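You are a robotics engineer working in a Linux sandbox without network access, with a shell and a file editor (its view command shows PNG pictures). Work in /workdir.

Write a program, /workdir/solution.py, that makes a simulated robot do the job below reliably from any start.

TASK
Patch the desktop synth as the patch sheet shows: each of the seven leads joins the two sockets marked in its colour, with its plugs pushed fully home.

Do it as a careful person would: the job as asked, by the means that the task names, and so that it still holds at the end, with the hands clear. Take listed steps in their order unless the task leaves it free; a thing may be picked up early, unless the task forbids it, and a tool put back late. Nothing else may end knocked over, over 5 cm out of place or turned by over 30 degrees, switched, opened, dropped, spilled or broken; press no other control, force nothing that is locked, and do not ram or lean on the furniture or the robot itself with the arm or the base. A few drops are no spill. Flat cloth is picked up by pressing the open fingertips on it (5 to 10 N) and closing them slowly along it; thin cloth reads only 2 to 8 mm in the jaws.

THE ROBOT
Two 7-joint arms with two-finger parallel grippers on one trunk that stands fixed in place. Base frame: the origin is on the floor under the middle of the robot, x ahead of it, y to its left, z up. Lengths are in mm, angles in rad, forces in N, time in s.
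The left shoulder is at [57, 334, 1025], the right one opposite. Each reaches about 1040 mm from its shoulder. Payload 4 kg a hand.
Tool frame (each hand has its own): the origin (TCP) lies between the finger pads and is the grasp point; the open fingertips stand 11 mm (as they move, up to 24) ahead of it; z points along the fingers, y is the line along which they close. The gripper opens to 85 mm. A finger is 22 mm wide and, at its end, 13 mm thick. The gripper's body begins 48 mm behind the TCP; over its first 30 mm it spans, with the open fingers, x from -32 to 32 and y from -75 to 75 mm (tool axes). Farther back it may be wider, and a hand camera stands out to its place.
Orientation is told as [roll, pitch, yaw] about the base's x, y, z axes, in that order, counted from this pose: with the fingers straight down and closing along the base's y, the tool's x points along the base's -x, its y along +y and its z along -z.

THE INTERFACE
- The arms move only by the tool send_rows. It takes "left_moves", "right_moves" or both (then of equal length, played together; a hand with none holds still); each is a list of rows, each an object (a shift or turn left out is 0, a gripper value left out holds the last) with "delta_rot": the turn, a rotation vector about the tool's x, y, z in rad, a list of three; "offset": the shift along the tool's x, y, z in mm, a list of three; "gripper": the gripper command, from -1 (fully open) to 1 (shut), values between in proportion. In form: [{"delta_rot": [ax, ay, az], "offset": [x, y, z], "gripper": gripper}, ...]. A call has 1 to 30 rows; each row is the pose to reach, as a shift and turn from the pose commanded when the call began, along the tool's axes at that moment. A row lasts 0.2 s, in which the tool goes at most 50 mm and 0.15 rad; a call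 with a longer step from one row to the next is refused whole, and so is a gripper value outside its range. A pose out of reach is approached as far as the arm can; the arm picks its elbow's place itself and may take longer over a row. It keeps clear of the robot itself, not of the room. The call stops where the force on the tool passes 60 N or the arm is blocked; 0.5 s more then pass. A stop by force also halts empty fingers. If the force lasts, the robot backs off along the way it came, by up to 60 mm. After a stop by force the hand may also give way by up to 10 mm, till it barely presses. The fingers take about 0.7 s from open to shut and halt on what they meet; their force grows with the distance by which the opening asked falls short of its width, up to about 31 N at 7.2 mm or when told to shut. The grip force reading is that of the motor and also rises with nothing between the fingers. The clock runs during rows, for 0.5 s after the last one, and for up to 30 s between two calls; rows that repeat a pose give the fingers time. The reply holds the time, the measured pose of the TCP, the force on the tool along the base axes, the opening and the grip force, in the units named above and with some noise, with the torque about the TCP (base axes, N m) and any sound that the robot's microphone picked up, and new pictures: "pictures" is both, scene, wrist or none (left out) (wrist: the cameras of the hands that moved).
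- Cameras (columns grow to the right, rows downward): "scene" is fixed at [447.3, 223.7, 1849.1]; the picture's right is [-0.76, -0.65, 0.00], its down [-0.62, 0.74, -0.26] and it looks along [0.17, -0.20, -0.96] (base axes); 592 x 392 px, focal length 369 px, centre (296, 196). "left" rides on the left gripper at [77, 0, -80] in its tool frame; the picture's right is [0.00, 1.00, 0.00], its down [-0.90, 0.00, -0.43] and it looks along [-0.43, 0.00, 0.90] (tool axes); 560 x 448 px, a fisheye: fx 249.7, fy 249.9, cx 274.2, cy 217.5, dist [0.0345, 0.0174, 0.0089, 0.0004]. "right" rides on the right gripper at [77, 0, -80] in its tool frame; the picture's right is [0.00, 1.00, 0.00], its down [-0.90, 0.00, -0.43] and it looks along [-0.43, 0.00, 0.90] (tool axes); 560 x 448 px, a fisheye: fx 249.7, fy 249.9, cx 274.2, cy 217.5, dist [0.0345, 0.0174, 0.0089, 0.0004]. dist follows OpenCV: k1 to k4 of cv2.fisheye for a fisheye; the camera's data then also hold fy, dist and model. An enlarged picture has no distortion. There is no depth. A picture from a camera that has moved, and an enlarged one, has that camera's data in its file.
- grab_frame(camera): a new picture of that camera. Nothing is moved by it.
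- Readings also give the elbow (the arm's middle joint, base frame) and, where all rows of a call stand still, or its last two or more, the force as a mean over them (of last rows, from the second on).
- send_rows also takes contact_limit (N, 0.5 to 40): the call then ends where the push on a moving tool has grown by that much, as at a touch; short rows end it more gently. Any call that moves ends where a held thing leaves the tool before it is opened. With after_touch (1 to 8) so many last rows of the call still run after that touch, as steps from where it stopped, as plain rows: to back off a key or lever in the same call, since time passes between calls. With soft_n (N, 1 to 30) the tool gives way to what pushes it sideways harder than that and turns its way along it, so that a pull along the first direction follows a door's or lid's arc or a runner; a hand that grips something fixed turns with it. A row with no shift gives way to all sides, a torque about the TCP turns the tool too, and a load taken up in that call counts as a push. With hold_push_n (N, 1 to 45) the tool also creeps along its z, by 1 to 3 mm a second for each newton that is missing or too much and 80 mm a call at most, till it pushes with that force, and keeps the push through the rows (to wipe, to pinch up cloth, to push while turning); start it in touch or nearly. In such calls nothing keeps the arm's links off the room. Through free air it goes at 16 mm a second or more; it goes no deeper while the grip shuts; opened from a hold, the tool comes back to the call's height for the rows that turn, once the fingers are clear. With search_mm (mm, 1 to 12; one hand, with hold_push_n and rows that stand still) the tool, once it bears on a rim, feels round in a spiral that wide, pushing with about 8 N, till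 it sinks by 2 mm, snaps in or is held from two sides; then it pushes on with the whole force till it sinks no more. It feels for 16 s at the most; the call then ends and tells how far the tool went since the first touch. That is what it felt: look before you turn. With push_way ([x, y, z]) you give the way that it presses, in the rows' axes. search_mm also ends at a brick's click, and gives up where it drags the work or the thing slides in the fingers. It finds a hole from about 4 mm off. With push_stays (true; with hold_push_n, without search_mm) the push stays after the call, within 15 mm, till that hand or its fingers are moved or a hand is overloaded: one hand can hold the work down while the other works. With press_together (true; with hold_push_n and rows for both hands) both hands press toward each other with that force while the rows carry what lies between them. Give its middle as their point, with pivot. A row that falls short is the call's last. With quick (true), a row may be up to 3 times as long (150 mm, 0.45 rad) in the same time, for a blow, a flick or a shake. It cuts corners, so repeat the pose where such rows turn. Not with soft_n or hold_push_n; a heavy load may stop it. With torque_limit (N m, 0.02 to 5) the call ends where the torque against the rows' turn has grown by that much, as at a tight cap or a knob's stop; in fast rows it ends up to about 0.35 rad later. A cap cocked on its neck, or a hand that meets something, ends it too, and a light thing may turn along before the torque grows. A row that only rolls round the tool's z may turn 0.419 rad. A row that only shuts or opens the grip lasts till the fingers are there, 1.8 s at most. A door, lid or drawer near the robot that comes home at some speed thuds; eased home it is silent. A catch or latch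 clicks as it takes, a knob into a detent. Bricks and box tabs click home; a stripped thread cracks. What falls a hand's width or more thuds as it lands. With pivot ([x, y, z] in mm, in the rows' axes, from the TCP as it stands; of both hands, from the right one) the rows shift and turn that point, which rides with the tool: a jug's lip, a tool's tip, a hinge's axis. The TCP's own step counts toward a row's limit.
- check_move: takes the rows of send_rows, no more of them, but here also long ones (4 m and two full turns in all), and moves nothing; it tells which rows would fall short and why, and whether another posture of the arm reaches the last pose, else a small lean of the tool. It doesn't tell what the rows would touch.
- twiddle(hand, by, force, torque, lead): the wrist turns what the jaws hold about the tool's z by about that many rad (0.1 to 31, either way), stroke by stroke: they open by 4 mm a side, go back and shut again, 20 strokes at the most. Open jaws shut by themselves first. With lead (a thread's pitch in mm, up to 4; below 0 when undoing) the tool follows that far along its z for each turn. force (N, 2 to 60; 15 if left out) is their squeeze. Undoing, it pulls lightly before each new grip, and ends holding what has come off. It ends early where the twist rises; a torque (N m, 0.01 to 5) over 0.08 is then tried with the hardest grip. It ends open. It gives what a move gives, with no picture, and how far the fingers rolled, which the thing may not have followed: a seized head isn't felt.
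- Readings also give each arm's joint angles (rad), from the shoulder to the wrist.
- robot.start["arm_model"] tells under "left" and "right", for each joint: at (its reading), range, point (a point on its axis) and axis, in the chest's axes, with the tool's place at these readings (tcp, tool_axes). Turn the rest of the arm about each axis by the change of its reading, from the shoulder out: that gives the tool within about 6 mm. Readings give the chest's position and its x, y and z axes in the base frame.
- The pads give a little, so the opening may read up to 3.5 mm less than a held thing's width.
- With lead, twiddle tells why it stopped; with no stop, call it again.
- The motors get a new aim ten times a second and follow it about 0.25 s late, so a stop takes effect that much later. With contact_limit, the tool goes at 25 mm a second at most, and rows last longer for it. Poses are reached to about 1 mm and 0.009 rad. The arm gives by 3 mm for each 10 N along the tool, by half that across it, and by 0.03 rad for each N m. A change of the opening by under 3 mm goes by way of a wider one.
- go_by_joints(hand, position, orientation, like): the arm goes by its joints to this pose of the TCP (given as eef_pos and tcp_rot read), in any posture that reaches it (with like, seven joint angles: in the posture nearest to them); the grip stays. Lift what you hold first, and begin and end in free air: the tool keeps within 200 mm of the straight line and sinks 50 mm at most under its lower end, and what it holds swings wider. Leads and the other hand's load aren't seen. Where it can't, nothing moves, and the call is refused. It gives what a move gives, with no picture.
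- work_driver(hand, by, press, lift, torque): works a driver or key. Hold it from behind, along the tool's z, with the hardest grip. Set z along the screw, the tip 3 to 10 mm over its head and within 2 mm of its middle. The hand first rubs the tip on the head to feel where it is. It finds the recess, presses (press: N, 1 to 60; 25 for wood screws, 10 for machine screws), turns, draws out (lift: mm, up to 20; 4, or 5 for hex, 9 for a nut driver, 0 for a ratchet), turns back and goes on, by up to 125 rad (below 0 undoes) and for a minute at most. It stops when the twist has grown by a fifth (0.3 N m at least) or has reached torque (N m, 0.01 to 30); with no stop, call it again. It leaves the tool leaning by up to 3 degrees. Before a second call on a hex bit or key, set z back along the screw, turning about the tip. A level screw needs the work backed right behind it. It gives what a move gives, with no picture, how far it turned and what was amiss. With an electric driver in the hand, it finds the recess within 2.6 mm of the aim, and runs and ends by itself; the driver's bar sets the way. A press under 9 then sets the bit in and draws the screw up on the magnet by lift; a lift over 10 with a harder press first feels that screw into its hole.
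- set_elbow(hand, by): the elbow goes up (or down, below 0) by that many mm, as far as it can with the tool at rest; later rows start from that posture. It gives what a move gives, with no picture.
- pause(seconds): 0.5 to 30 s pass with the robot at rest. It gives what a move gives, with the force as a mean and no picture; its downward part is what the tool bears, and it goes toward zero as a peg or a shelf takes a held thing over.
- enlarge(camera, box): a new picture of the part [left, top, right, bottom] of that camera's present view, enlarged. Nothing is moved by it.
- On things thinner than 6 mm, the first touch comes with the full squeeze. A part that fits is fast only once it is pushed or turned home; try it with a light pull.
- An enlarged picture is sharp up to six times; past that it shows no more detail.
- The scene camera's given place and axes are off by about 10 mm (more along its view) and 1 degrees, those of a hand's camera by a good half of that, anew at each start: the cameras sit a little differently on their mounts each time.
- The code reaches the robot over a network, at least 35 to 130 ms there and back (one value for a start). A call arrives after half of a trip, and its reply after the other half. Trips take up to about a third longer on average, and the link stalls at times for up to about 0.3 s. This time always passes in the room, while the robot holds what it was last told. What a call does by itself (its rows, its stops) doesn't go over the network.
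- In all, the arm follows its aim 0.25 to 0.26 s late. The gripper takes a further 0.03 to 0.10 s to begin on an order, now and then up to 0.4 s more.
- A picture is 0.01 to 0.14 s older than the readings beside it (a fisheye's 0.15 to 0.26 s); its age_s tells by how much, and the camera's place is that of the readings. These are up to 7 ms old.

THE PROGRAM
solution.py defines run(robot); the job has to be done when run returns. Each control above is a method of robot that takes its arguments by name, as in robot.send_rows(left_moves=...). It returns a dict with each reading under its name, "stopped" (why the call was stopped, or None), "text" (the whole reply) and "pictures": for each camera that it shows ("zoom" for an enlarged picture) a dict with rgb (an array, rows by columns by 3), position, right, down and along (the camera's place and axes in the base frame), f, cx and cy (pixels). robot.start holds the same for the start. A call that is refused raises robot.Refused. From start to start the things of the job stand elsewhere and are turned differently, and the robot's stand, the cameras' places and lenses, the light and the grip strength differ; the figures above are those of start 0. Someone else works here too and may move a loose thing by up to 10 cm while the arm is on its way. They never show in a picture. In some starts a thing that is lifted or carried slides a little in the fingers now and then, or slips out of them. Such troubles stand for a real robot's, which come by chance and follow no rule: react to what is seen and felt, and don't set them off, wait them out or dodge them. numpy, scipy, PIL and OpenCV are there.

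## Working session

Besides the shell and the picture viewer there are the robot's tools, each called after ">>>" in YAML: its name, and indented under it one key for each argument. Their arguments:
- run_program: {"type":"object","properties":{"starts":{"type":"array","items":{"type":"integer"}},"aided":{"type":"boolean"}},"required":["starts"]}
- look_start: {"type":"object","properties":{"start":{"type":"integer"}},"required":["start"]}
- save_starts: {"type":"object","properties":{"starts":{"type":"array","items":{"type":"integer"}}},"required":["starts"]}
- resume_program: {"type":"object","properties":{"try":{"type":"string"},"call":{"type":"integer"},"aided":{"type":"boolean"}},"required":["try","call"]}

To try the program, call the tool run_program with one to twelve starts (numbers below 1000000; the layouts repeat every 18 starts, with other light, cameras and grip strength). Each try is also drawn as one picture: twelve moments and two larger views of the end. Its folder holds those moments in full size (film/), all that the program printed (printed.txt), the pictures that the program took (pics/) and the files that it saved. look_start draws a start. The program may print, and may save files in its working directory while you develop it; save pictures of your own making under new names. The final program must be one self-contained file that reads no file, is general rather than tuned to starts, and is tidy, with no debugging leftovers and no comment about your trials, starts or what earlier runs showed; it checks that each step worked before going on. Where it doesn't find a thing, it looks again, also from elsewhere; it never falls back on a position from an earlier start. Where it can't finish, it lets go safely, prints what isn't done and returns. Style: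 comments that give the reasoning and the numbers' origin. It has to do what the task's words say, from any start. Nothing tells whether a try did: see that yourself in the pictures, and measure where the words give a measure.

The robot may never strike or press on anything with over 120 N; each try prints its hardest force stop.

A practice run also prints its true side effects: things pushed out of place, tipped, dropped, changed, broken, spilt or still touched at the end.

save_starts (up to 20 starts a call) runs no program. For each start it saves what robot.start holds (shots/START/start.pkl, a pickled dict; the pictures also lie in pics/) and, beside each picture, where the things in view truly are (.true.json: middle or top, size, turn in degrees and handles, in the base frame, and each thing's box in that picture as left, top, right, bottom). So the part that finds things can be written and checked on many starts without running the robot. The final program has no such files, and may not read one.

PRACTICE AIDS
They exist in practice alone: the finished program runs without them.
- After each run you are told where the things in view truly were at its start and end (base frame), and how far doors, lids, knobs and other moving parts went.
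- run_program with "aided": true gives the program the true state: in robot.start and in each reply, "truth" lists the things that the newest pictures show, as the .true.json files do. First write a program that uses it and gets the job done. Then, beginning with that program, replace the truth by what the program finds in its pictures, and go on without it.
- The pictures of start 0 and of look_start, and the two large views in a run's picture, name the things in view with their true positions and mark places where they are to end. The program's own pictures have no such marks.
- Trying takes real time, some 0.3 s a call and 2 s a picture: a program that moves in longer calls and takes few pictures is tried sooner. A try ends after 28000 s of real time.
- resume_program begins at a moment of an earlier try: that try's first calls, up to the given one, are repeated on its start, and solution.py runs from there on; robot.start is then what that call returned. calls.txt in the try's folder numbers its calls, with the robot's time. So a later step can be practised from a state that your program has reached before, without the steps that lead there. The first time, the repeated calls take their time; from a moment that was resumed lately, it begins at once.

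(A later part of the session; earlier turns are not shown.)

>>> run_program:
  starts: [14413,15303,16211,17112,18014,18915,19816,20717,21601,22508,23410,24305]
  aided: false

```text
start 14413: the program ran to its end; ended at 1427 s after 722 calls; force stops 0; side effects: none; picture: runs/029_start14413/film.png
truly, at the start (base frame, mm): red synth lead middle [676.0, 163.0, 743.0]; red synth plug middle [576.0, 157.0, 747.0], turned -119.0 degrees; red synth plug middle [583.0, 201.0, 747.0], turned 94.0 degrees; yellow synth lead middle [603.0, -248.0, 754.0]; yellow synth plug middle [576.0, -195.0, 747.0], turned 104.0 degrees; yellow synth plug middle [620.0, -192.0, 747.0], turned 54.0 degrees; white synth lead middle [817.0, -449.0, 743.0]; white synth plug middle [722.0, -480.0, 747.0], turned -119.0 degrees; white synth plug middle [717.0, -436.0, 747.0], turned 135.0 degrees; green synth lead middle [649.0, -318.0, 745.0]; green synth plug middle [576.0, -301.0, 747.0], turned -97.0 degrees; green synth plug middle [575.0, -257.0, 747.0], turned 92.0 degrees; blue synth lead middle [786.0, 298.0, 743.0]; blue synth plug middle [701.0, 245.0, 747.0], turned -91.0 degrees; blue synth plug middle [687.0, 286.0, 747.0], turned 127.0 degrees; orange synth lead middle [696.0, -499.0, 743.0]
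truly, at the end (base frame, mm): red synth lead middle [744.0, -54.0, 873.0]; red synth plug middle [692.0, -51.0, 803.0], turned 49.0 degrees; red synth plug middle [734.0, -8.0, 803.0], turned -119.0 degrees; yellow synth lead middle [735.0, -112.0, 837.0]; yellow synth plug middle [698.0, -131.0, 803.0], turned 68.0 degrees; yellow synth plug middle [737.0, -48.0, 803.0], turned 56.0 degrees; white synth lead middle [726.0, -126.0, 897.0]; white synth plug middle [741.0, -88.0, 804.0], turned -122.0 degrees; white synth plug middle [701.0, -171.0, 803.0], turned 127.0 degrees; green synth lead middle [757.0, -104.0, 842.0]; green synth plug middle [744.0, -127.0, 803.0], turned 93.0 degrees; green synth plug middle [695.0, -91.0, 803.0], turned -92.0 degrees; blue synth lead middle [759.0, -254.0, 872.0]; blue synth plug middle [707.0, -251.0, 803.0], turned 52.0 degrees; blue synth plug middle [750.0, -207.0, 803.0], turned -121.0 degrees; orange synth lead middle [763.0, -289.0, 843.0]
yellow lead: the right fingers met something beside the yellow plug
All seven leads are patched.

start 15303: the program ran to its end; ended at 1332 s after 682 calls; force stops 0; side effects: none; picture: runs/029_start15303/film.png
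truly, at the start (base frame, mm): red synth lead middle [725.0, 284.0, 743.0]; red synth plug middle [632.0, 248.0, 747.0], turned -101.0 degrees; red synth plug middle [625.0, 291.0, 747.0], turned 112.0 degrees; yellow synth lead middle [581.0, -10.0, 743.0]; yellow synth plug middle [548.0, 84.0, 747.0], turned 172.0 degrees; yellow synth plug middle [592.0, 89.0, 747.0], turned 66.0 degrees; white synth lead middle [716.0, -326.0, 747.0]; white synth plug middle [628.0, -363.0, 747.0], turned -67.0 degrees; white synth plug middle [623.0, -322.0, 749.0], turned -74.0 degrees; green synth lead middle [654.0, -250.0, 744.0]; green synth plug middle [571.0, -237.0, 747.0], turned -102.0 degrees; green synth plug middle [572.0, -193.0, 747.0], turned 95.0 degrees; blue synth lead middle [755.0, 350.0, 743.0]; blue synth plug middle [658.0, 373.0, 747.0], turned -136.0 degrees; blue synth plug middle [677.0, 412.0, 747.0], turned 82.0 degrees; orange synth lead middle [674.0, -441.0, 743.0]
truly, at the end (base frame, mm): red synth lead middle [737.0, 50.0, 874.0]; red synth plug middle [681.0, 44.0, 803.0], turned 54.0 degrees; red synth plug middle [725.0, 86.0, 803.0], turned -119.0 degrees; yellow synth lead middle [733.0, -3.0, 865.0]; yellow synth plug middle [727.0, 46.0, 803.0], turned -123.0 degrees; yellow synth plug middle [685.0, -36.0, 803.0], turned 134.0 degrees; white synth lead middle [722.0, -37.0, 881.0]; white synth plug middle [687.0, -76.0, 803.0], turned -31.0 degrees; white synth plug middle [729.0, 6.0, 803.0], turned 39.0 degrees; green synth lead middle [740.0, -7.0, 845.0]; green synth plug middle [731.0, -34.0, 803.0], turned 96.0 degrees; green synth plug middle [683.0, 4.0, 803.0], turned -86.0 degrees; blue synth lead middle [742.0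, -161.0, 872.0]; blue synth plug middle [691.0, -156.0, 803.0], turned 50.0 degrees; blue synth plug middle [735.0, -114.0, 803.0], turned -123.0 degrees; orange synth lead middle [691.0, -170.0, 837.0]
All seven leads are patched.

start 16211: the program ran to its end; ended at 1601 s after 803 calls; force stops 0; side effects: none; picture: runs/029_start16211/film.png
truly, at the start (base frame, mm): red synth lead middle [688.0, 308.0, 743.0]; red synth plug middle [588.0, 303.0, 747.0], turned -120.0 degrees; red synth plug middle [596.0, 347.0, 747.0], turned 94.0 degrees; yellow synth lead middle [585.0, 22.0, 743.0]; yellow synth plug middle [555.0, 118.0, 747.0], turned 169.0 degrees; yellow synth plug middle [599.0, 122.0, 747.0], turned 63.0 degrees; white synth lead middle [751.0, -298.0, 743.0]; white synth plug middle [662.0, -344.0, 747.0], turned -97.0 degrees; white synth plug middle [651.0, -301.0, 747.0], turned 143.0 degrees; green synth lead middle [736.0, -230.0, 743.0]; green synth plug middle [640.0, -258.0, 747.0], turned -109.0 degrees; green synth plug middle [637.0, -214.0, 747.0], turned 132.0 degrees; blue synth lead middle [807.0, 446.0, 743.0]; blue synth plug middle [719.0, 399.0, 747.0], turned -95.0 degrees; blue synth plug middle [708.0, 441.0, 747.0], turned 123.0 degrees; orange synth lead middle [689.0, -391.0, 743.0]
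truly, at the end (base frame, mm): red synth lead middle [723.0, 99.0, 874.0]; red synth plug middle [668.0, 99.0, 803.0], turned 53.0 degrees; red synth plug middle [714.0, 138.0, 803.0], turned -116.0 degrees; yellow synth lead middle [703.0, 46.0, 871.0]; yellow synth plug middle [714.0, 97.0, 803.0], turned -121.0 degrees; yellow synth plug middle [666.0, 18.0, 803.0], turned 128.0 degrees; white synth lead middle [699.0, 9.0, 830.0]; white synth plug middle [713.0, 57.0, 803.0], turned -120.0 degrees; white synth plug middle [665.0, -22.0, 803.0], turned 125.0 degrees; green synth lead middle [707.0, 68.0, 832.0]; green synth plug middle [712.0, 18.0, 803.0], turned 125.0 degrees; green synth plug middle [667.0, 58.0, 803.0], turned -48.0 degrees; blue synth lead middle [710.0, -103.0, 825.0]; blue synth plug middle [663.0, -101.0, 803.0], turned 56.0 degrees; blue synth plug middle [710.0, -62.0, 803.0], turned -106.0 degrees; orange synth lead middle [683.0, -127.0, 900.0]
All seven leads are patched.

start 17112: the program ran to its end; ended at 1414 s after 726 calls; force stops 0; side effects: none; picture: runs/029_start17112/film.png
truly, at the start (base frame, mm): red synth lead middle [788.0, 336.0, 743.0]; red synth plug middle [692.0, 309.0, 747.0], turned -107.0 degrees; red synth plug middle [689.0, 353.0, 747.0], turned 107.0 degrees; yellow synth lead middle [562.0, -44.0, 743.0]; yellow synth plug middle [555.0, 55.0, 747.0], turned 156.0 degrees; yellow synth plug middle [599.0, 49.0, 747.0], turned 50.0 degrees; white synth lead middle [776.0, -339.0, 743.0]; white synth plug middle [676.0, -346.0, 747.0], turned -121.0 degrees; white synth plug middle [683.0, -302.0, 747.0], turned 119.0 degrees; green synth lead middle [666.0, -230.0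, 743.0]; green synth plug middle [573.0, -267.0, 747.0], turned -103.0 degrees; green synth plug middle [566.0, -224.0, 747.0], turned 138.0 degrees; blue synth lead middle [701.0, 410.0, 743.0]; blue synth plug middle [601.0, 417.0, 747.0], turned -127.0 degrees; blue synth plug middle [614.0, 459.0, 747.0], turned 91.0 degrees; orange synth lead middle [678.0, -474.0, 743.0]
truly, at the end (base frame, mm): red synth lead middle [740.0, 95.0, 869.0]; red synth plug middle [685.0, 104.0, 803.0], turned 50.0 degrees; red synth plug middle [735.0, 140.0, 803.0], turned -102.0 degrees; yellow synth lead middle [730.0, 50.0, 851.0]; yellow synth plug middle [731.0, 100.0, 803.0], turned -134.0 degrees; yellow synth plug middle [678.0, 24.0, 803.0], turned 128.0 degrees; white synth lead middle [725.0, 8.0, 857.0]; white synth plug middle [675.0, -16.0, 803.0], turned 121.0 degrees; white synth plug middle [728.0, 60.0, 804.0], turned -61.0 degrees; green synth lead middle [725.0, 75.0, 849.0]; green synth plug middle [724.0, 20.0, 803.0], turned 109.0 degrees; green synth plug middle [682.0, 64.0, 803.0], turned -47.0 degrees; blue synth lead middle [718.0, -106.0, 842.0]; blue synth plug middle [667.0, -95.0, 803.0], turned 52.0 degrees; blue synth plug middle [717.0, -59.0, 803.0], turned -108.0 degrees; orange synth lead middle [681.0, -116.0, 899.0]
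All seven leads are patched.

start 18014: the program ran to its end; ended at 1332 s after 658 calls; force stops 0; side effects: none; picture: runs/029_start18014/film.png
truly, at the start (base frame, mm): red synth lead middle [718.0, 285.0, 743.0]; red synth plug middle [622.0, 257.0, 747.0], turned -106.0 degrees; red synth plug middle [619.0, 301.0, 747.0], turned 107.0 degrees; yellow synth lead middle [536.0, -106.0, 743.0]; yellow synth plug middle [552.0, -8.0, 747.0], turned 86.0 degrees; yellow synth plug middle [593.0, -24.0, 747.0], turned 17.0 degrees; white synth lead middle [710.0, -371.0, 743.0]; white synth plug middle [613.0, -397.0, 747.0], turned -110.0 degrees; white synth plug middle [611.0, -353.0, 747.0], turned 130.0 degrees; green synth lead middle [667.0, -278.0, 743.0]; green synth plug middle [569.0, -298.0, 747.0], turned -113.0 degrees; green synth plug middle [570.0, -254.0, 747.0], turned 127.0 degrees; blue synth lead middle [784.0, 474.0, 743.0]; blue synth plug middle [711.0, 406.0, 747.0], turned -80.0 degrees; blue synth plug middle [689.0, 444.0, 747.0], turned 138.0 degrees; orange synth lead middle [693.0, -482.0, 743.0]
truly, at the end (base frame, mm): red synth lead middle [718.0, 45.0, 865.0]; red synth plug middle [665.0, 52.0, 803.0], turned 49.0 degrees; red synth plug middle [709.0, 93.0, 803.0], turned -122.0 degrees; yellow synth lead middle [726.0, 5.0, 849.0]; yellow synth plug middle [710.0, 53.0, 803.0], turned -125.0 degrees; yellow synth plug middle [667.0, -28.0, 803.0], turned 125.0 degrees; white synth lead middle [720.0, -40.0, 846.0]; white synth plug middle [668.0, -68.0, 803.0], turned 132.0 degrees; white synth plug middle [712.0, 13.0, 803.0], turned -49.0 degrees; green synth lead middle [721.0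, 21.0, 850.0]; green synth plug middle [713.0, -27.0, 803.0], turned 141.0 degrees; green synth plug middle [666.0, 12.0, 803.0], turned -58.0 degrees; blue synth lead middle [723.0, -154.0, 851.0]; blue synth plug middle [670.0, -148.0, 803.0], turned 53.0 degrees; blue synth plug middle [715.0, -107.0, 803.0], turned -121.0 degrees; orange synth lead middle [675.0, -162.0, 837.0]
All seven leads are patched.

start 18915: the program ran to its end; ended at 1304 s after 657 calls; force stops 0; side effects: none; picture: runs/029_start18915/film.png
truly, at the start (base frame, mm): red synth lead middle [809.0, 391.0, 743.0]; red synth plug middle [722.0, 342.0, 747.0], turned -91.0 degrees; red synth plug middle [710.0, 383.0, 747.0], turned 114.0 degrees; yellow synth lead middle [572.0, 42.0, 743.0]; yellow synth plug middle [555.0, 140.0, 747.0], turned 162.0 degrees; yellow synth plug middle [599.0, 138.0, 747.0], turned 56.0 degrees; white synth lead middle [692.0, -253.0, 743.0]; white synth plug middle [598.0, -289.0, 747.0], turned -104.0 degrees; white synth plug middle [592.0, -245.0, 747.0], turned 136.0 degrees; green synth lead middle [683.0, -174.0, 743.0]; green synth plug middle [587.0, -202.0, 747.0], turned -108.0 degrees; green synth plug middle [584.0, -159.0, 747.0], turned 132.0 degrees; blue synth lead middle [670.0, 412.0, 743.0]; blue synth plug middle [573.0, 386.0, 747.0], turned -112.0 degrees; blue synth plug middle [572.0, 430.0, 747.0], turned 109.0 degrees; orange synth lead middle [728.0, -358.0, 743.0]
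truly, at the end (base frame, mm): red synth lead middle [727.0, 153.0, 866.0]; red synth plug middle [673.0, 159.0, 803.0], turned 58.0 degrees; red synth plug middle [719.0, 199.0, 803.0], turned -121.0 degrees; yellow synth lead middle [721.0, 105.0, 848.0]; yellow synth plug middle [719.0, 159.0, 803.0], turned -133.0 degrees; yellow synth plug middle [673.0, 79.0, 803.0], turned 124.0 degrees; white synth lead middle [727.0, 64.0, 857.0]; white synth plug middle [674.0, 39.0, 803.0], turned 121.0 degrees; white synth plug middle [719.0, 119.0, 803.0], turned -53.0 degrees; green synth lead middle [719.0, 133.0, 858.0]; green synth plug middle [720.0, 79.0, 803.0], turned 124.0 degrees; green synth plug middle [673.0, 119.0, 803.0], turned -49.0 degrees; blue synth lead middle [726.0, -49.0, 851.0]; blue synth plug middle [674.0, -41.0, 803.0], turned 52.0 degrees; blue synth plug middle [720.0, -1.0, 803.0], turned -122.0 degrees; orange synth lead middle [673.0, -58.0, 840.0]
All seven leads are patched.

start 19816: the program ran to its end; ended at 1332 s after 685 calls; force stops 0; side effects: none; picture: runs/029_start19816/film.png
truly, at the start (base frame, mm): red synth lead middle [767.0, 379.0, 743.0]; red synth plug middle [669.0, 353.0, 747.0], turned -103.0 degrees; red synth plug middle [669.0, 397.0, 747.0], turned 121.0 degrees; yellow synth lead middle [617.0, -57.0, 743.0]; yellow synth plug middle [556.0, 22.0, 747.0], turned -170.0 degrees; yellow synth plug middle [596.0, 41.0, 747.0], turned 86.0 degrees; white synth lead middle [704.0, -267.0, 743.0]; white synth plug middle [607.0, -294.0, 747.0], turned -109.0 degrees; white synth plug middle [605.0, -250.0, 747.0], turned 131.0 degrees; green synth lead middle [668.0, -156.0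, 743.0]; green synth plug middle [572.0, -172.0, 747.0], turned -101.0 degrees; green synth plug middle [570.0, -128.0, 747.0], turned 99.0 degrees; blue synth lead middle [798.0, 422.0, 745.0]; blue synth plug middle [708.0, 466.0, 747.0], turned -123.0 degrees; blue synth plug middle [736.0, 500.0, 747.0], turned -130.0 degrees; orange synth lead middle [694.0, -389.0, 743.0]
truly, at the end (base frame, mm): red synth lead middle [742.0, 148.0, 862.0]; red synth plug middle [686.0, 151.0, 803.0], turned 55.0 degrees; red synth plug middle [729.0, 193.0, 803.0], turned -117.0 degrees; yellow synth lead middle [734.0, 105.0, 842.0]; yellow synth plug middle [732.0, 154.0, 803.0], turned -127.0 degrees; yellow synth plug middle [690.0, 71.0, 803.0], turned 129.0 degrees; white synth lead middle [751.0, 67.0, 857.0]; white synth plug middle [693.0, 31.0, 803.0], turned 118.0 degrees; white synth plug middle [734.0, 113.0, 803.0], turned -51.0 degrees; green synth lead middle [740.0, 117.0, 841.0]; green synth plug middle [736.0, 73.0, 803.0], turned 126.0 degrees; green synth plug middle [688.0, 111.0, 803.0], turned -76.0 degrees; blue synth lead middle [718.0, -6.0, 893.0]; blue synth plug middle [741.0, -6.0, 803.0], turned -123.0 degrees; blue synth plug middle [697.0, -49.0, 803.0], turned 125.0 degrees; orange synth lead middle [684.0, -48.0, 851.0]
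All seven leads are patched.

start 20717: the program ran to its end; ended at 1358 s after 676 calls; force stops 0; side effects: none; picture: runs/029_start20717/film.png
truly, at the start (base frame, mm): red synth lead middle [667.0, 216.0, 743.0]; red synth plug middle [568.0, 209.0, 747.0], turned -118.0 degrees; red synth plug middle [574.0, 252.0, 747.0], turned 95.0 degrees; yellow synth lead middle [552.0, -145.0, 743.0]; yellow synth plug middle [548.0, -45.0, 747.0], turned 154.0 degrees; yellow synth plug middle [591.0, -53.0, 747.0], turned 48.0 degrees; white synth lead middle [672.0, -430.0, 743.0]; white synth plug middle [573.0, -443.0, 747.0], turned -117.0 degrees; white synth plug middle [577.0, -399.0, 747.0], turned 123.0 degrees; green synth lead middle [715.0, -349.0, 743.0]; green synth plug middle [616.0, -360.0, 747.0], turned -118.0 degrees; green synth plug middle [621.0, -317.0, 747.0], turned 122.0 degrees; blue synth lead middle [806.0, 392.0, 743.0]; blue synth plug middle [729.0, 328.0, 747.0], turned -84.0 degrees; blue synth plug middle [709.0, 367.0, 747.0], turned 134.0 degrees; orange synth lead middle [709.0, -560.0, 743.0]
truly, at the end (base frame, mm): red synth lead middle [694.0, 31.0, 900.0]; red synth plug middle [714.0, 46.0, 803.0], turned -124.0 degrees; red synth plug middle [668.0, 7.0, 803.0], turned 123.0 degrees; yellow synth lead middle [703.0, -35.0, 836.0]; yellow synth plug middle [714.0, 6.0, 803.0], turned -136.0 degrees; yellow synth plug middle [667.0, -73.0, 803.0], turned 128.0 degrees; white synth lead middle [728.0, -81.0, 860.0]; white synth plug middle [667.0, -113.0, 803.0], turned 117.0 degrees; white synth plug middle [713.0, -34.0, 803.0], turned -56.0 degrees; green synth lead middle [722.0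, -30.0, 830.0]; green synth plug middle [713.0, -74.0, 803.0], turned 119.0 degrees; green synth plug middle [668.0, -33.0, 803.0], turned -52.0 degrees; blue synth lead middle [712.0, -189.0, 822.0]; blue synth plug middle [666.0, -193.0, 803.0], turned 60.0 degrees; blue synth plug middle [712.0, -153.0, 803.0], turned -121.0 degrees; orange synth lead middle [686.0, -217.0, 899.0]
All seven leads are patched.

start 21601: the program ran to its end; ended at 1336 s after 671 calls; force stops 0; side effects: none; picture: runs/029_start21601/film.png
truly, at the start (base frame, mm): red synth lead middle [734.0, 156.0, 743.0]; red synth plug middle [635.0, 144.0, 747.0], turned -115.0 degrees; red synth plug middle [639.0, 187.0, 747.0], turned 98.0 degrees; yellow synth lead middle [612.0, -104.0, 743.0]; yellow synth plug middle [566.0, -15.0, 747.0], turned -180.0 degrees; yellow synth plug middle [608.0, -4.0, 747.0], turned 74.0 degrees; white synth lead middle [673.0, -447.0, 743.0]; white synth plug middle [583.0, -491.0, 747.0], turned -99.0 degrees; white synth plug middle [573.0, -449.0, 747.0], turned 141.0 degrees; green synth lead middle [685.0, -361.0, 743.0]; green synth plug middle [586.0, -379.0, 747.0], turned -114.0 degrees; green synth plug middle [588.0, -335.0, 747.0], turned 126.0 degrees; blue synth lead middle [679.0, 289.0, 743.0]; blue synth plug middle [593.0, 239.0, 747.0], turned -93.0 degrees; blue synth plug middle [580.0, 281.0, 747.0], turned 125.0 degrees; orange synth lead middle [728.0, -629.0, 743.0]
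truly, at the end (base frame, mm): red synth lead middle [727.0, -64.0, 859.0]; red synth plug middle [685.0, -48.0, 803.0], turned 56.0 degrees; red synth plug middle [733.0, -10.0, 803.0], turned -122.0 degrees; yellow synth lead middle [733.0, -81.0, 835.0]; yellow synth plug middle [731.0, -50.0, 803.0], turned -124.0 degrees; yellow synth plug middle [682.0, -129.0, 803.0], turned 125.0 degrees; white synth lead middle [738.0, -143.0, 852.0]; white synth plug middle [681.0, -168.0, 803.0], turned 116.0 degrees; white synth plug middle [729.0, -90.0, 803.0], turned -50.0 degrees; green synth lead middle [738.0, -84.0, 865.0]; green synth plug middle [728.0, -130.0, 803.0], turned 128.0 degrees; green synth plug middle [684.0, -88.0, 803.0], turned -55.0 degrees; blue synth lead middle [702.0, -212.0, 895.0]; blue synth plug middle [725.0, -210.0, 803.0], turned -131.0 degrees; blue synth plug middle [678.0, -248.0, 803.0], turned 128.0 degrees; orange synth lead middle [665.0, -248.0, 847.0]
All seven leads are patched.

start 22508: the program ran to its end; ended at 1516 s after 743 calls; force stops 0; side effects: none; picture: runs/029_start22508/film.png
truly, at the start (base frame, mm): red synth lead middle [748.0, 287.0, 743.0]; red synth plug middle [652.0, 260.0, 747.0], turned -107.0 degrees; red synth plug middle [650.0, 304.0, 747.0], turned 106.0 degrees; yellow synth lead middle [559.0, -24.0, 743.0]; yellow synth plug middle [556.0, 76.0, 747.0], turned 154.0 degrees; yellow synth plug middle [599.0, 68.0, 747.0], turned 48.0 degrees; white synth lead middle [689.0, -353.0, 745.0]; white synth plug middle [598.0, -395.0, 747.0], turned 103.0 degrees; white synth plug middle [589.0, -358.0, 747.0], turned 97.0 degrees; green synth lead middle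 [665.0, -322.0, 743.0]; green synth plug middle [566.0, -303.0, 747.0], turned -121.0 degrees; green synth plug middle [584.0, -263.0, 747.0], turned 85.0 degrees; blue synth lead middle [777.0, 442.0, 743.0]; blue synth plug middle [689.0, 395.0, 747.0], turned -95.0 degrees; blue synth plug middle [677.0, 438.0, 747.0], turned 123.0 degrees; orange synth lead middle [771.0, -476.0, 743.0]
truly, at the end (base frame, mm): red synth lead middle [720.0, 52.0, 852.0]; red synth plug middle [669.0, 59.0, 803.0], turned 51.0 degrees; red synth plug middle [714.0, 99.0, 803.0], turned -111.0 degrees; yellow synth lead middle [728.0, 8.0, 835.0]; yellow synth plug middle [715.0, 59.0, 803.0], turned -128.0 degrees; yellow synth plug middle [669.0, -21.0, 803.0], turned 128.0 degrees; white synth lead middle [723.0, -35.0, 852.0]; white synth plug middle [669.0, -61.0, 803.0], turned 132.0 degrees; white synth plug middle [715.0, 19.0, 803.0], turned -60.0 degrees; green synth lead middle [723.0, 26.0, 863.0]; green synth plug middle [715.0, -21.0, 803.0], turned 130.0 degrees; green synth plug middle [669.0, 19.0, 803.0], turned -50.0 degrees; blue synth lead middle [728.0, -135.0, 836.0]; blue synth plug middle [669.0, -141.0, 803.0], turned 48.0 degrees; blue synth plug middle [715.0, -101.0, 803.0], turned -117.0 degrees; orange synth lead middle [683.0, -140.0, 822.0]
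All seven leads are patched.

start 23410: the program ran to its end; ended at 1373 s after 658 calls; force stops 0; side effects: none; picture: runs/029_start23410/film.png
truly, at the start (base frame, mm): red synth lead middle [835.0, 269.0, 743.0]; red synth plug middle [739.0, 240.0, 747.0], turned -95.0 degrees; red synth plug middle [736.0, 283.0, 747.0], turned 108.0 degrees; yellow synth lead middle [543.0, -78.0, 743.0]; yellow synth plug middle [562.0, 20.0, 747.0], turned 141.0 degrees; yellow synth plug middle [602.0, 3.0, 747.0], turned 35.0 degrees; white synth lead middle [731.0, -394.0, 743.0]; white synth plug middle [631.0, -399.0, 747.0], turned -122.0 degrees; white synth plug middle [639.0, -355.0, 747.0], turned 118.0 degrees; green synth lead middle [663.0, -255.0, 744.0]; green synth plug middle [574.0, -229.0, 747.0], turned -121.0 degrees; green synth plug middle [587.0, -187.0, 747.0], turned 80.0 degrees; blue synth lead middle [743.0, 360.0, 743.0]; blue synth plug middle [648.0, 390.0, 747.0], turned -140.0 degrees; blue synth plug middle [670.0, 428.0, 747.0], turned 78.0 degrees; orange synth lead middle [764.0, -477.0, 743.0]
truly, at the end (base frame, mm): red synth lead middle [748.0, 49.0, 862.0]; red synth plug middle [693.0, 57.0, 803.0], turned 55.0 degrees; red synth plug middle [741.0, 95.0, 803.0], turned -123.0 degrees; yellow synth lead middle [730.0, -3.0, 854.0]; yellow synth plug middle [740.0, 55.0, 803.0], turned -131.0 degrees; yellow synth plug middle [690.0, -23.0, 803.0], turned 133.0 degrees; white synth lead middle [747.0, -33.0, 861.0]; white synth plug middle [688.0, -63.0, 803.0], turned 117.0 degrees; white synth plug middle [738.0, 15.0, 803.0], turned -56.0 degrees; green synth lead middle [733.0, 14.0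, 847.0]; green synth plug middle [736.0, -25.0, 803.0], turned 110.0 degrees; green synth plug middle [692.0, 17.0, 803.0], turned -82.0 degrees; blue synth lead middle [737.0, -153.0, 852.0]; blue synth plug middle [684.0, -143.0, 803.0], turned 61.0 degrees; blue synth plug middle [732.0, -105.0, 803.0], turned -136.0 degrees; orange synth lead middle [682.0, -162.0, 841.0]
All seven leads are patched.

start 24305: the program ran to its end; ended at 1433 s after 727 calls; force stops 0; side effects: none; picture: runs/029_start24305/film.png
truly, at the start (base frame, mm): red synth lead middle [740.0, 290.0, 743.0]; red synth plug middle [641.0, 302.0, 747.0], turned -129.0 degrees; red synth plug middle [656.0, 343.0, 747.0], turned 84.0 degrees; yellow synth lead middle [580.0, 9.0, 743.0]; yellow synth plug middle [558.0, 107.0, 747.0], turned 165.0 degrees; yellow synth plug middle [602.0, 107.0, 747.0], turned 59.0 degrees; white synth lead middle [718.0, -329.0, 743.0]; white synth plug middle [620.0, -347.0, 747.0], turned -114.0 degrees; white synth plug middle [621.0, -303.0, 747.0], turned 126.0 degrees; green synth lead middle [734.0, -241.0, 743.0]; green synth plug middle [635.0, -256.0, 747.0], turned -116.0 degrees; green synth plug middle [638.0, -212.0, 747.0], turned 124.0 degrees; blue synth lead middle [711.0, 478.0, 743.0]; blue synth plug middle [633.0, 416.0, 747.0], turned -84.0 degrees; blue synth plug middle [614.0, 455.0, 747.0], turned 134.0 degrees; orange synth lead middle [695.0, -451.0, 743.0]
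truly, at the end (base frame, mm): red synth lead middle [738.0, 99.0, 866.0]; red synth plug middle [683.0, 107.0, 803.0], turned 51.0 degrees; red synth plug middle [731.0, 145.0, 803.0], turned -107.0 degrees; yellow synth lead middle [718.0, 39.0, 854.0]; yellow synth plug middle [729.0, 104.0, 803.0], turned -128.0 degrees; yellow synth plug middle [678.0, 27.0, 803.0], turned 130.0 degrees; white synth lead middle [730.0, 12.0, 857.0]; white synth plug middle [676.0, -13.0, 803.0], turned 125.0 degrees; white synth plug middle [726.0, 65.0, 803.0], turned -52.0 degrees; green synth lead middle [726.0, 79.0, 857.0]; green synth plug middle [724.0, 25.0, 803.0], turned 123.0 degrees; green synth plug middle [681.0, 67.0, 803.0], turned -57.0 degrees; blue synth lead middle [717.0, -94.0, 820.0]; blue synth plug middle [671.0, -92.0, 803.0], turned 55.0 degrees; blue synth plug middle [719.0, -55.0, 803.0], turned -122.0 degrees; orange synth lead middle [679.0, -108.0, 898.0]
All seven leads are patched.
```

```bash
cd /workdir; cp solution.py dev/sol029.py; md5sum solution.py; ls runs/029_start14413 runs/029_start14413/film; ls runs/029_start14413/pics | tail -8; for d in runs/029_*; do echo $d $(cat $d/printed.txt | tr '\n' '|'); done
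```

```text
8883502c5c9b8f3c5c16e83d65289979  solution.py
runs/029_start14413:
calls.txt
film
film.png
pics
printed.txt
solution.py

runs/029_start14413/film:
00_0s.png
01_49s.png
02_101s.png
03_152s.png
04_216s.png
05_338s.png
06_475s.png
07_734s.png
08_858s.png
09_1008s.png
10_1248s.png
11_1427s.png
727_zoom.json
727_zoom.png
749_zoom.json
749_zoom.png
776_zoom.json
776_zoom.png
781_zoom.json
781_zoom.png
runs/029_start14413 yellow lead: the right fingers met something beside the yellow plug|All seven leads are patched.|
runs/029_start15303 All seven leads are patched.|
runs/029_start16211 All seven leads are patched.|
runs/029_start17112 All seven leads are patched.|
runs/029_start18014 All seven leads are patched.|
runs/029_start18915 All seven leads are patched.|
runs/029_start19816 All seven leads are patched.|
runs/029_start20717 All seven leads are patched.|
runs/029_start21601 All seven leads are patched.|
runs/029_start22508 All seven leads are patched.|
runs/029_start23410 All seven leads are patched.|
runs/029_start24305 All seven leads are patched.|
```

View /workdir/runs/029_start14413/film.png

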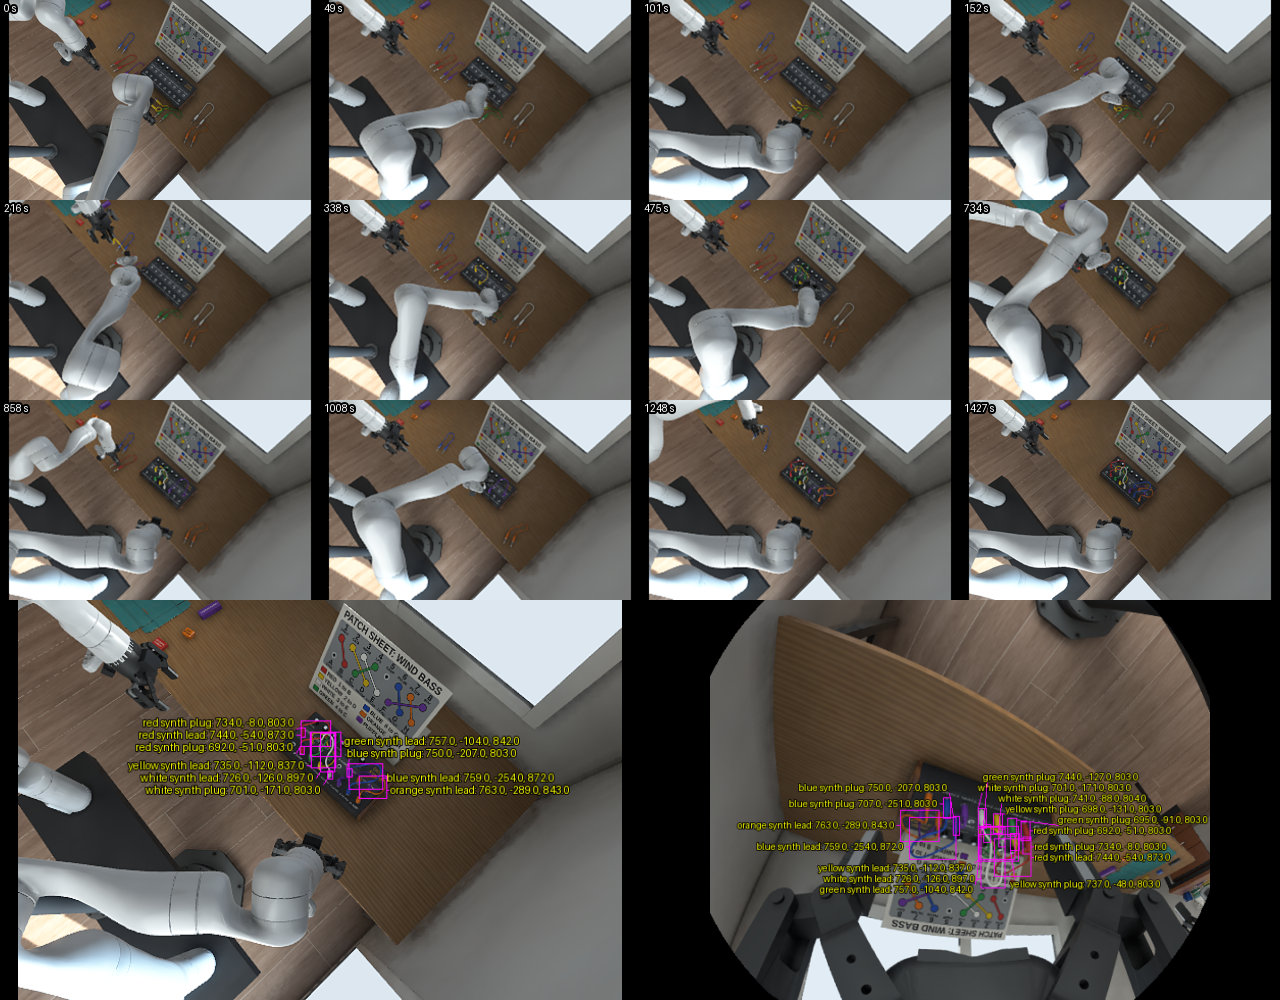

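```bash
cd /workdir; for d in runs/029_*; do echo $d; tail -14 $d/calls.txt | grep -i enlarge | cut -c1-120; ls $d/pics/*zoom.png | sort -t/ -k4 -n | tail -3 | tr '\n' ' '; echo; done; cat dev/mont.py; python -c "
from PIL import Image; print(Image.open('runs/029_start14413/pics/781_zoom.png').size)"
```

```text
runs/029_start14413
716 1405.9 s enlarge
721 1415.7 s enlarge
runs/029_start14413/pics/749_zoom.png runs/029_start14413/pics/776_zoom.png runs/029_start14413/pics/781_zoom.png 
runs/029_start15303
676 1310.3 s enlarge
681 1320.7 s enlarge
runs/029_start15303/pics/712_zoom.png runs/029_start15303/pics/734_zoom.png runs/029_start15303/pics/739_zoom.png 
runs/029_start16211
793 1565.3 s enlarge
798 1575.3 s enlarge
802 1591.1 s enlarge
runs/029_start16211/pics/853_zoom.png runs/029_start16211/pics/859_zoom.png runs/029_start16211/pics/863_zoom.png 
runs/029_start17112
717 1382.8 s enlarge
720 1386.7 s enlarge
725 1403.4 s enlarge
runs/029_start17112/pics/777_zoom.png runs/029_start17112/pics/780_zoom.png runs/029_start17112/pics/785_zoom.png 
runs/029_start18014
652 1312.0 s enlarge
657 1322.3 s enlarge
runs/029_start18014/pics/687_zoom.png runs/029_start18014/pics/709_zoom.png runs/029_start18014/pics/714_zoom.png 
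runs/029_start18915
648 1274.9 s enlarge
651 1278.4 s enlarge
656 1295.2 s enlarge
runs/029_start18915/pics/704_zoom.png runs/029_start18915/pics/707_zoom.png runs/029_start18915/pics/712_zoom.png 
runs/029_start19816
676 1304.7 s enlarge
679 1308.3 s enlarge
684 1325.0 s enlarge
runs/029_start19816/pics/732_zoom.png runs/029_start19816/pics/735_zoom.png runs/029_start19816/pics/741_zoom.png 
runs/029_start20717
670 1336.2 s enlarge
675 1347.6 s enlarge
runs/029_start20717/pics/703_zoom.png runs/029_start20717/pics/727_zoom.png runs/029_start20717/pics/732_zoom.png 
runs/029_start21601
665 1317.8 s enlarge
670 1327.6 s enlarge
runs/029_start21601/pics/702_zoom.png runs/029_start21601/pics/723_zoom.png runs/029_start21601/pics/728_zoom.png 
runs/029_start22508
734 1481.4 s enlarge
738 1491.1 s enlarge
742 1506.2 s enlarge
runs/029_start22508/pics/794_zoom.png runs/029_start22508/pics/799_zoom.png runs/029_start22508/pics/803_zoom.png 
runs/029_start23410
648 1343.1 s enlarge
653 1353.5 s enlarge
657 1366.0 s enlarge
runs/029_start23410/pics/705_zoom.png runs/029_start23410/pics/711_zoom.png runs/029_start23410/pics/715_zoom.png 
runs/029_start24305
718 1399.5 s enlarge
721 1403.3 s enlarge
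726 1422.6 s enlarge
runs/029_start24305/pics/775_zoom.png runs/029_start24305/pics/778_zoom.png runs/029_start24305/pics/783_zoom.png 
import sys,cv2,numpy as np
# mont.py out cols scale files...
out,cols,sc=sys.argv[1],int(sys.argv[2]),float(sys.argv[3])
ims=[]
for f in sys.argv[4:]:
    i=cv2.imread(f); i=cv2.resize(i,None,fx=sc,fy=sc,interpolation=cv2.INTER_AREA if sc<1 else cv2.INTER_CUBIC)
    i=np.clip(255*(i/255.)**0.8,0,255).astype(np.uint8)
    cv2.putText(i,f.split('/')[-1][:-4],(3,14),0,0.5,(0,255,255),1); ims.append(i)
H=max(i.shape[0] for i in ims); W=max(i.shape[1] for i in ims)
rows=(len(ims)+cols-1)//cols
o=np.zeros((rows*H,cols*W,3),np.uint8)
for k,i in enumerate(ims): o[k//cols*H:k//cols*H+i.shape[0],k%cols*W:k%cols*W+i.shape[1]]=i
cv2.imwrite(out,o)
(560, 560)
```

```bash
cd /workdir; cat > dev/endv.py <<'EOF'
# crop the right half of the synth out of the last right-hand close-up of each try
import sys,glob,json,cv2,numpy as np
out=sys.argv[1]; ims=[]
for d in sys.argv[2:]:
    fs=sorted(glob.glob(d+'/pics/*_zoom.png'),key=lambda f:int(f.split('/')[-1].split('_')[0]))
    i=cv2.imread(fs[-1]); i=np.clip(255*(i/255.)**0.7,0,255).astype(np.uint8)
    cv2.putText(i,d.split('start')[-1]+' '+fs[-1].split('/')[-1][:-4],(3,16),0,0.6,(0,255,255),1); ims.append(cv2.resize(i,(700,700),interpolation=cv2.INTER_CUBIC))
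while len(ims)%2: ims.append(np.zeros_like(ims[0]))
cv2.imwrite(out,np.vstack([np.hstack(ims[k:k+2]) for k in range(0,len(ims),2)]))
EOF
python dev/endv.py v/e1.png runs/029_start14413 runs/029_start15303 runs/029_start16211 runs/029_start17112
python dev/endv.py v/e2.png runs/029_start18014 runs/029_start18915 runs/029_start19816 runs/029_start20717
python dev/endv.py v/e3.png runs/029_start21601 runs/029_start22508 runs/029_start23410 runs/029_start24305
```

```text
(no output)
```

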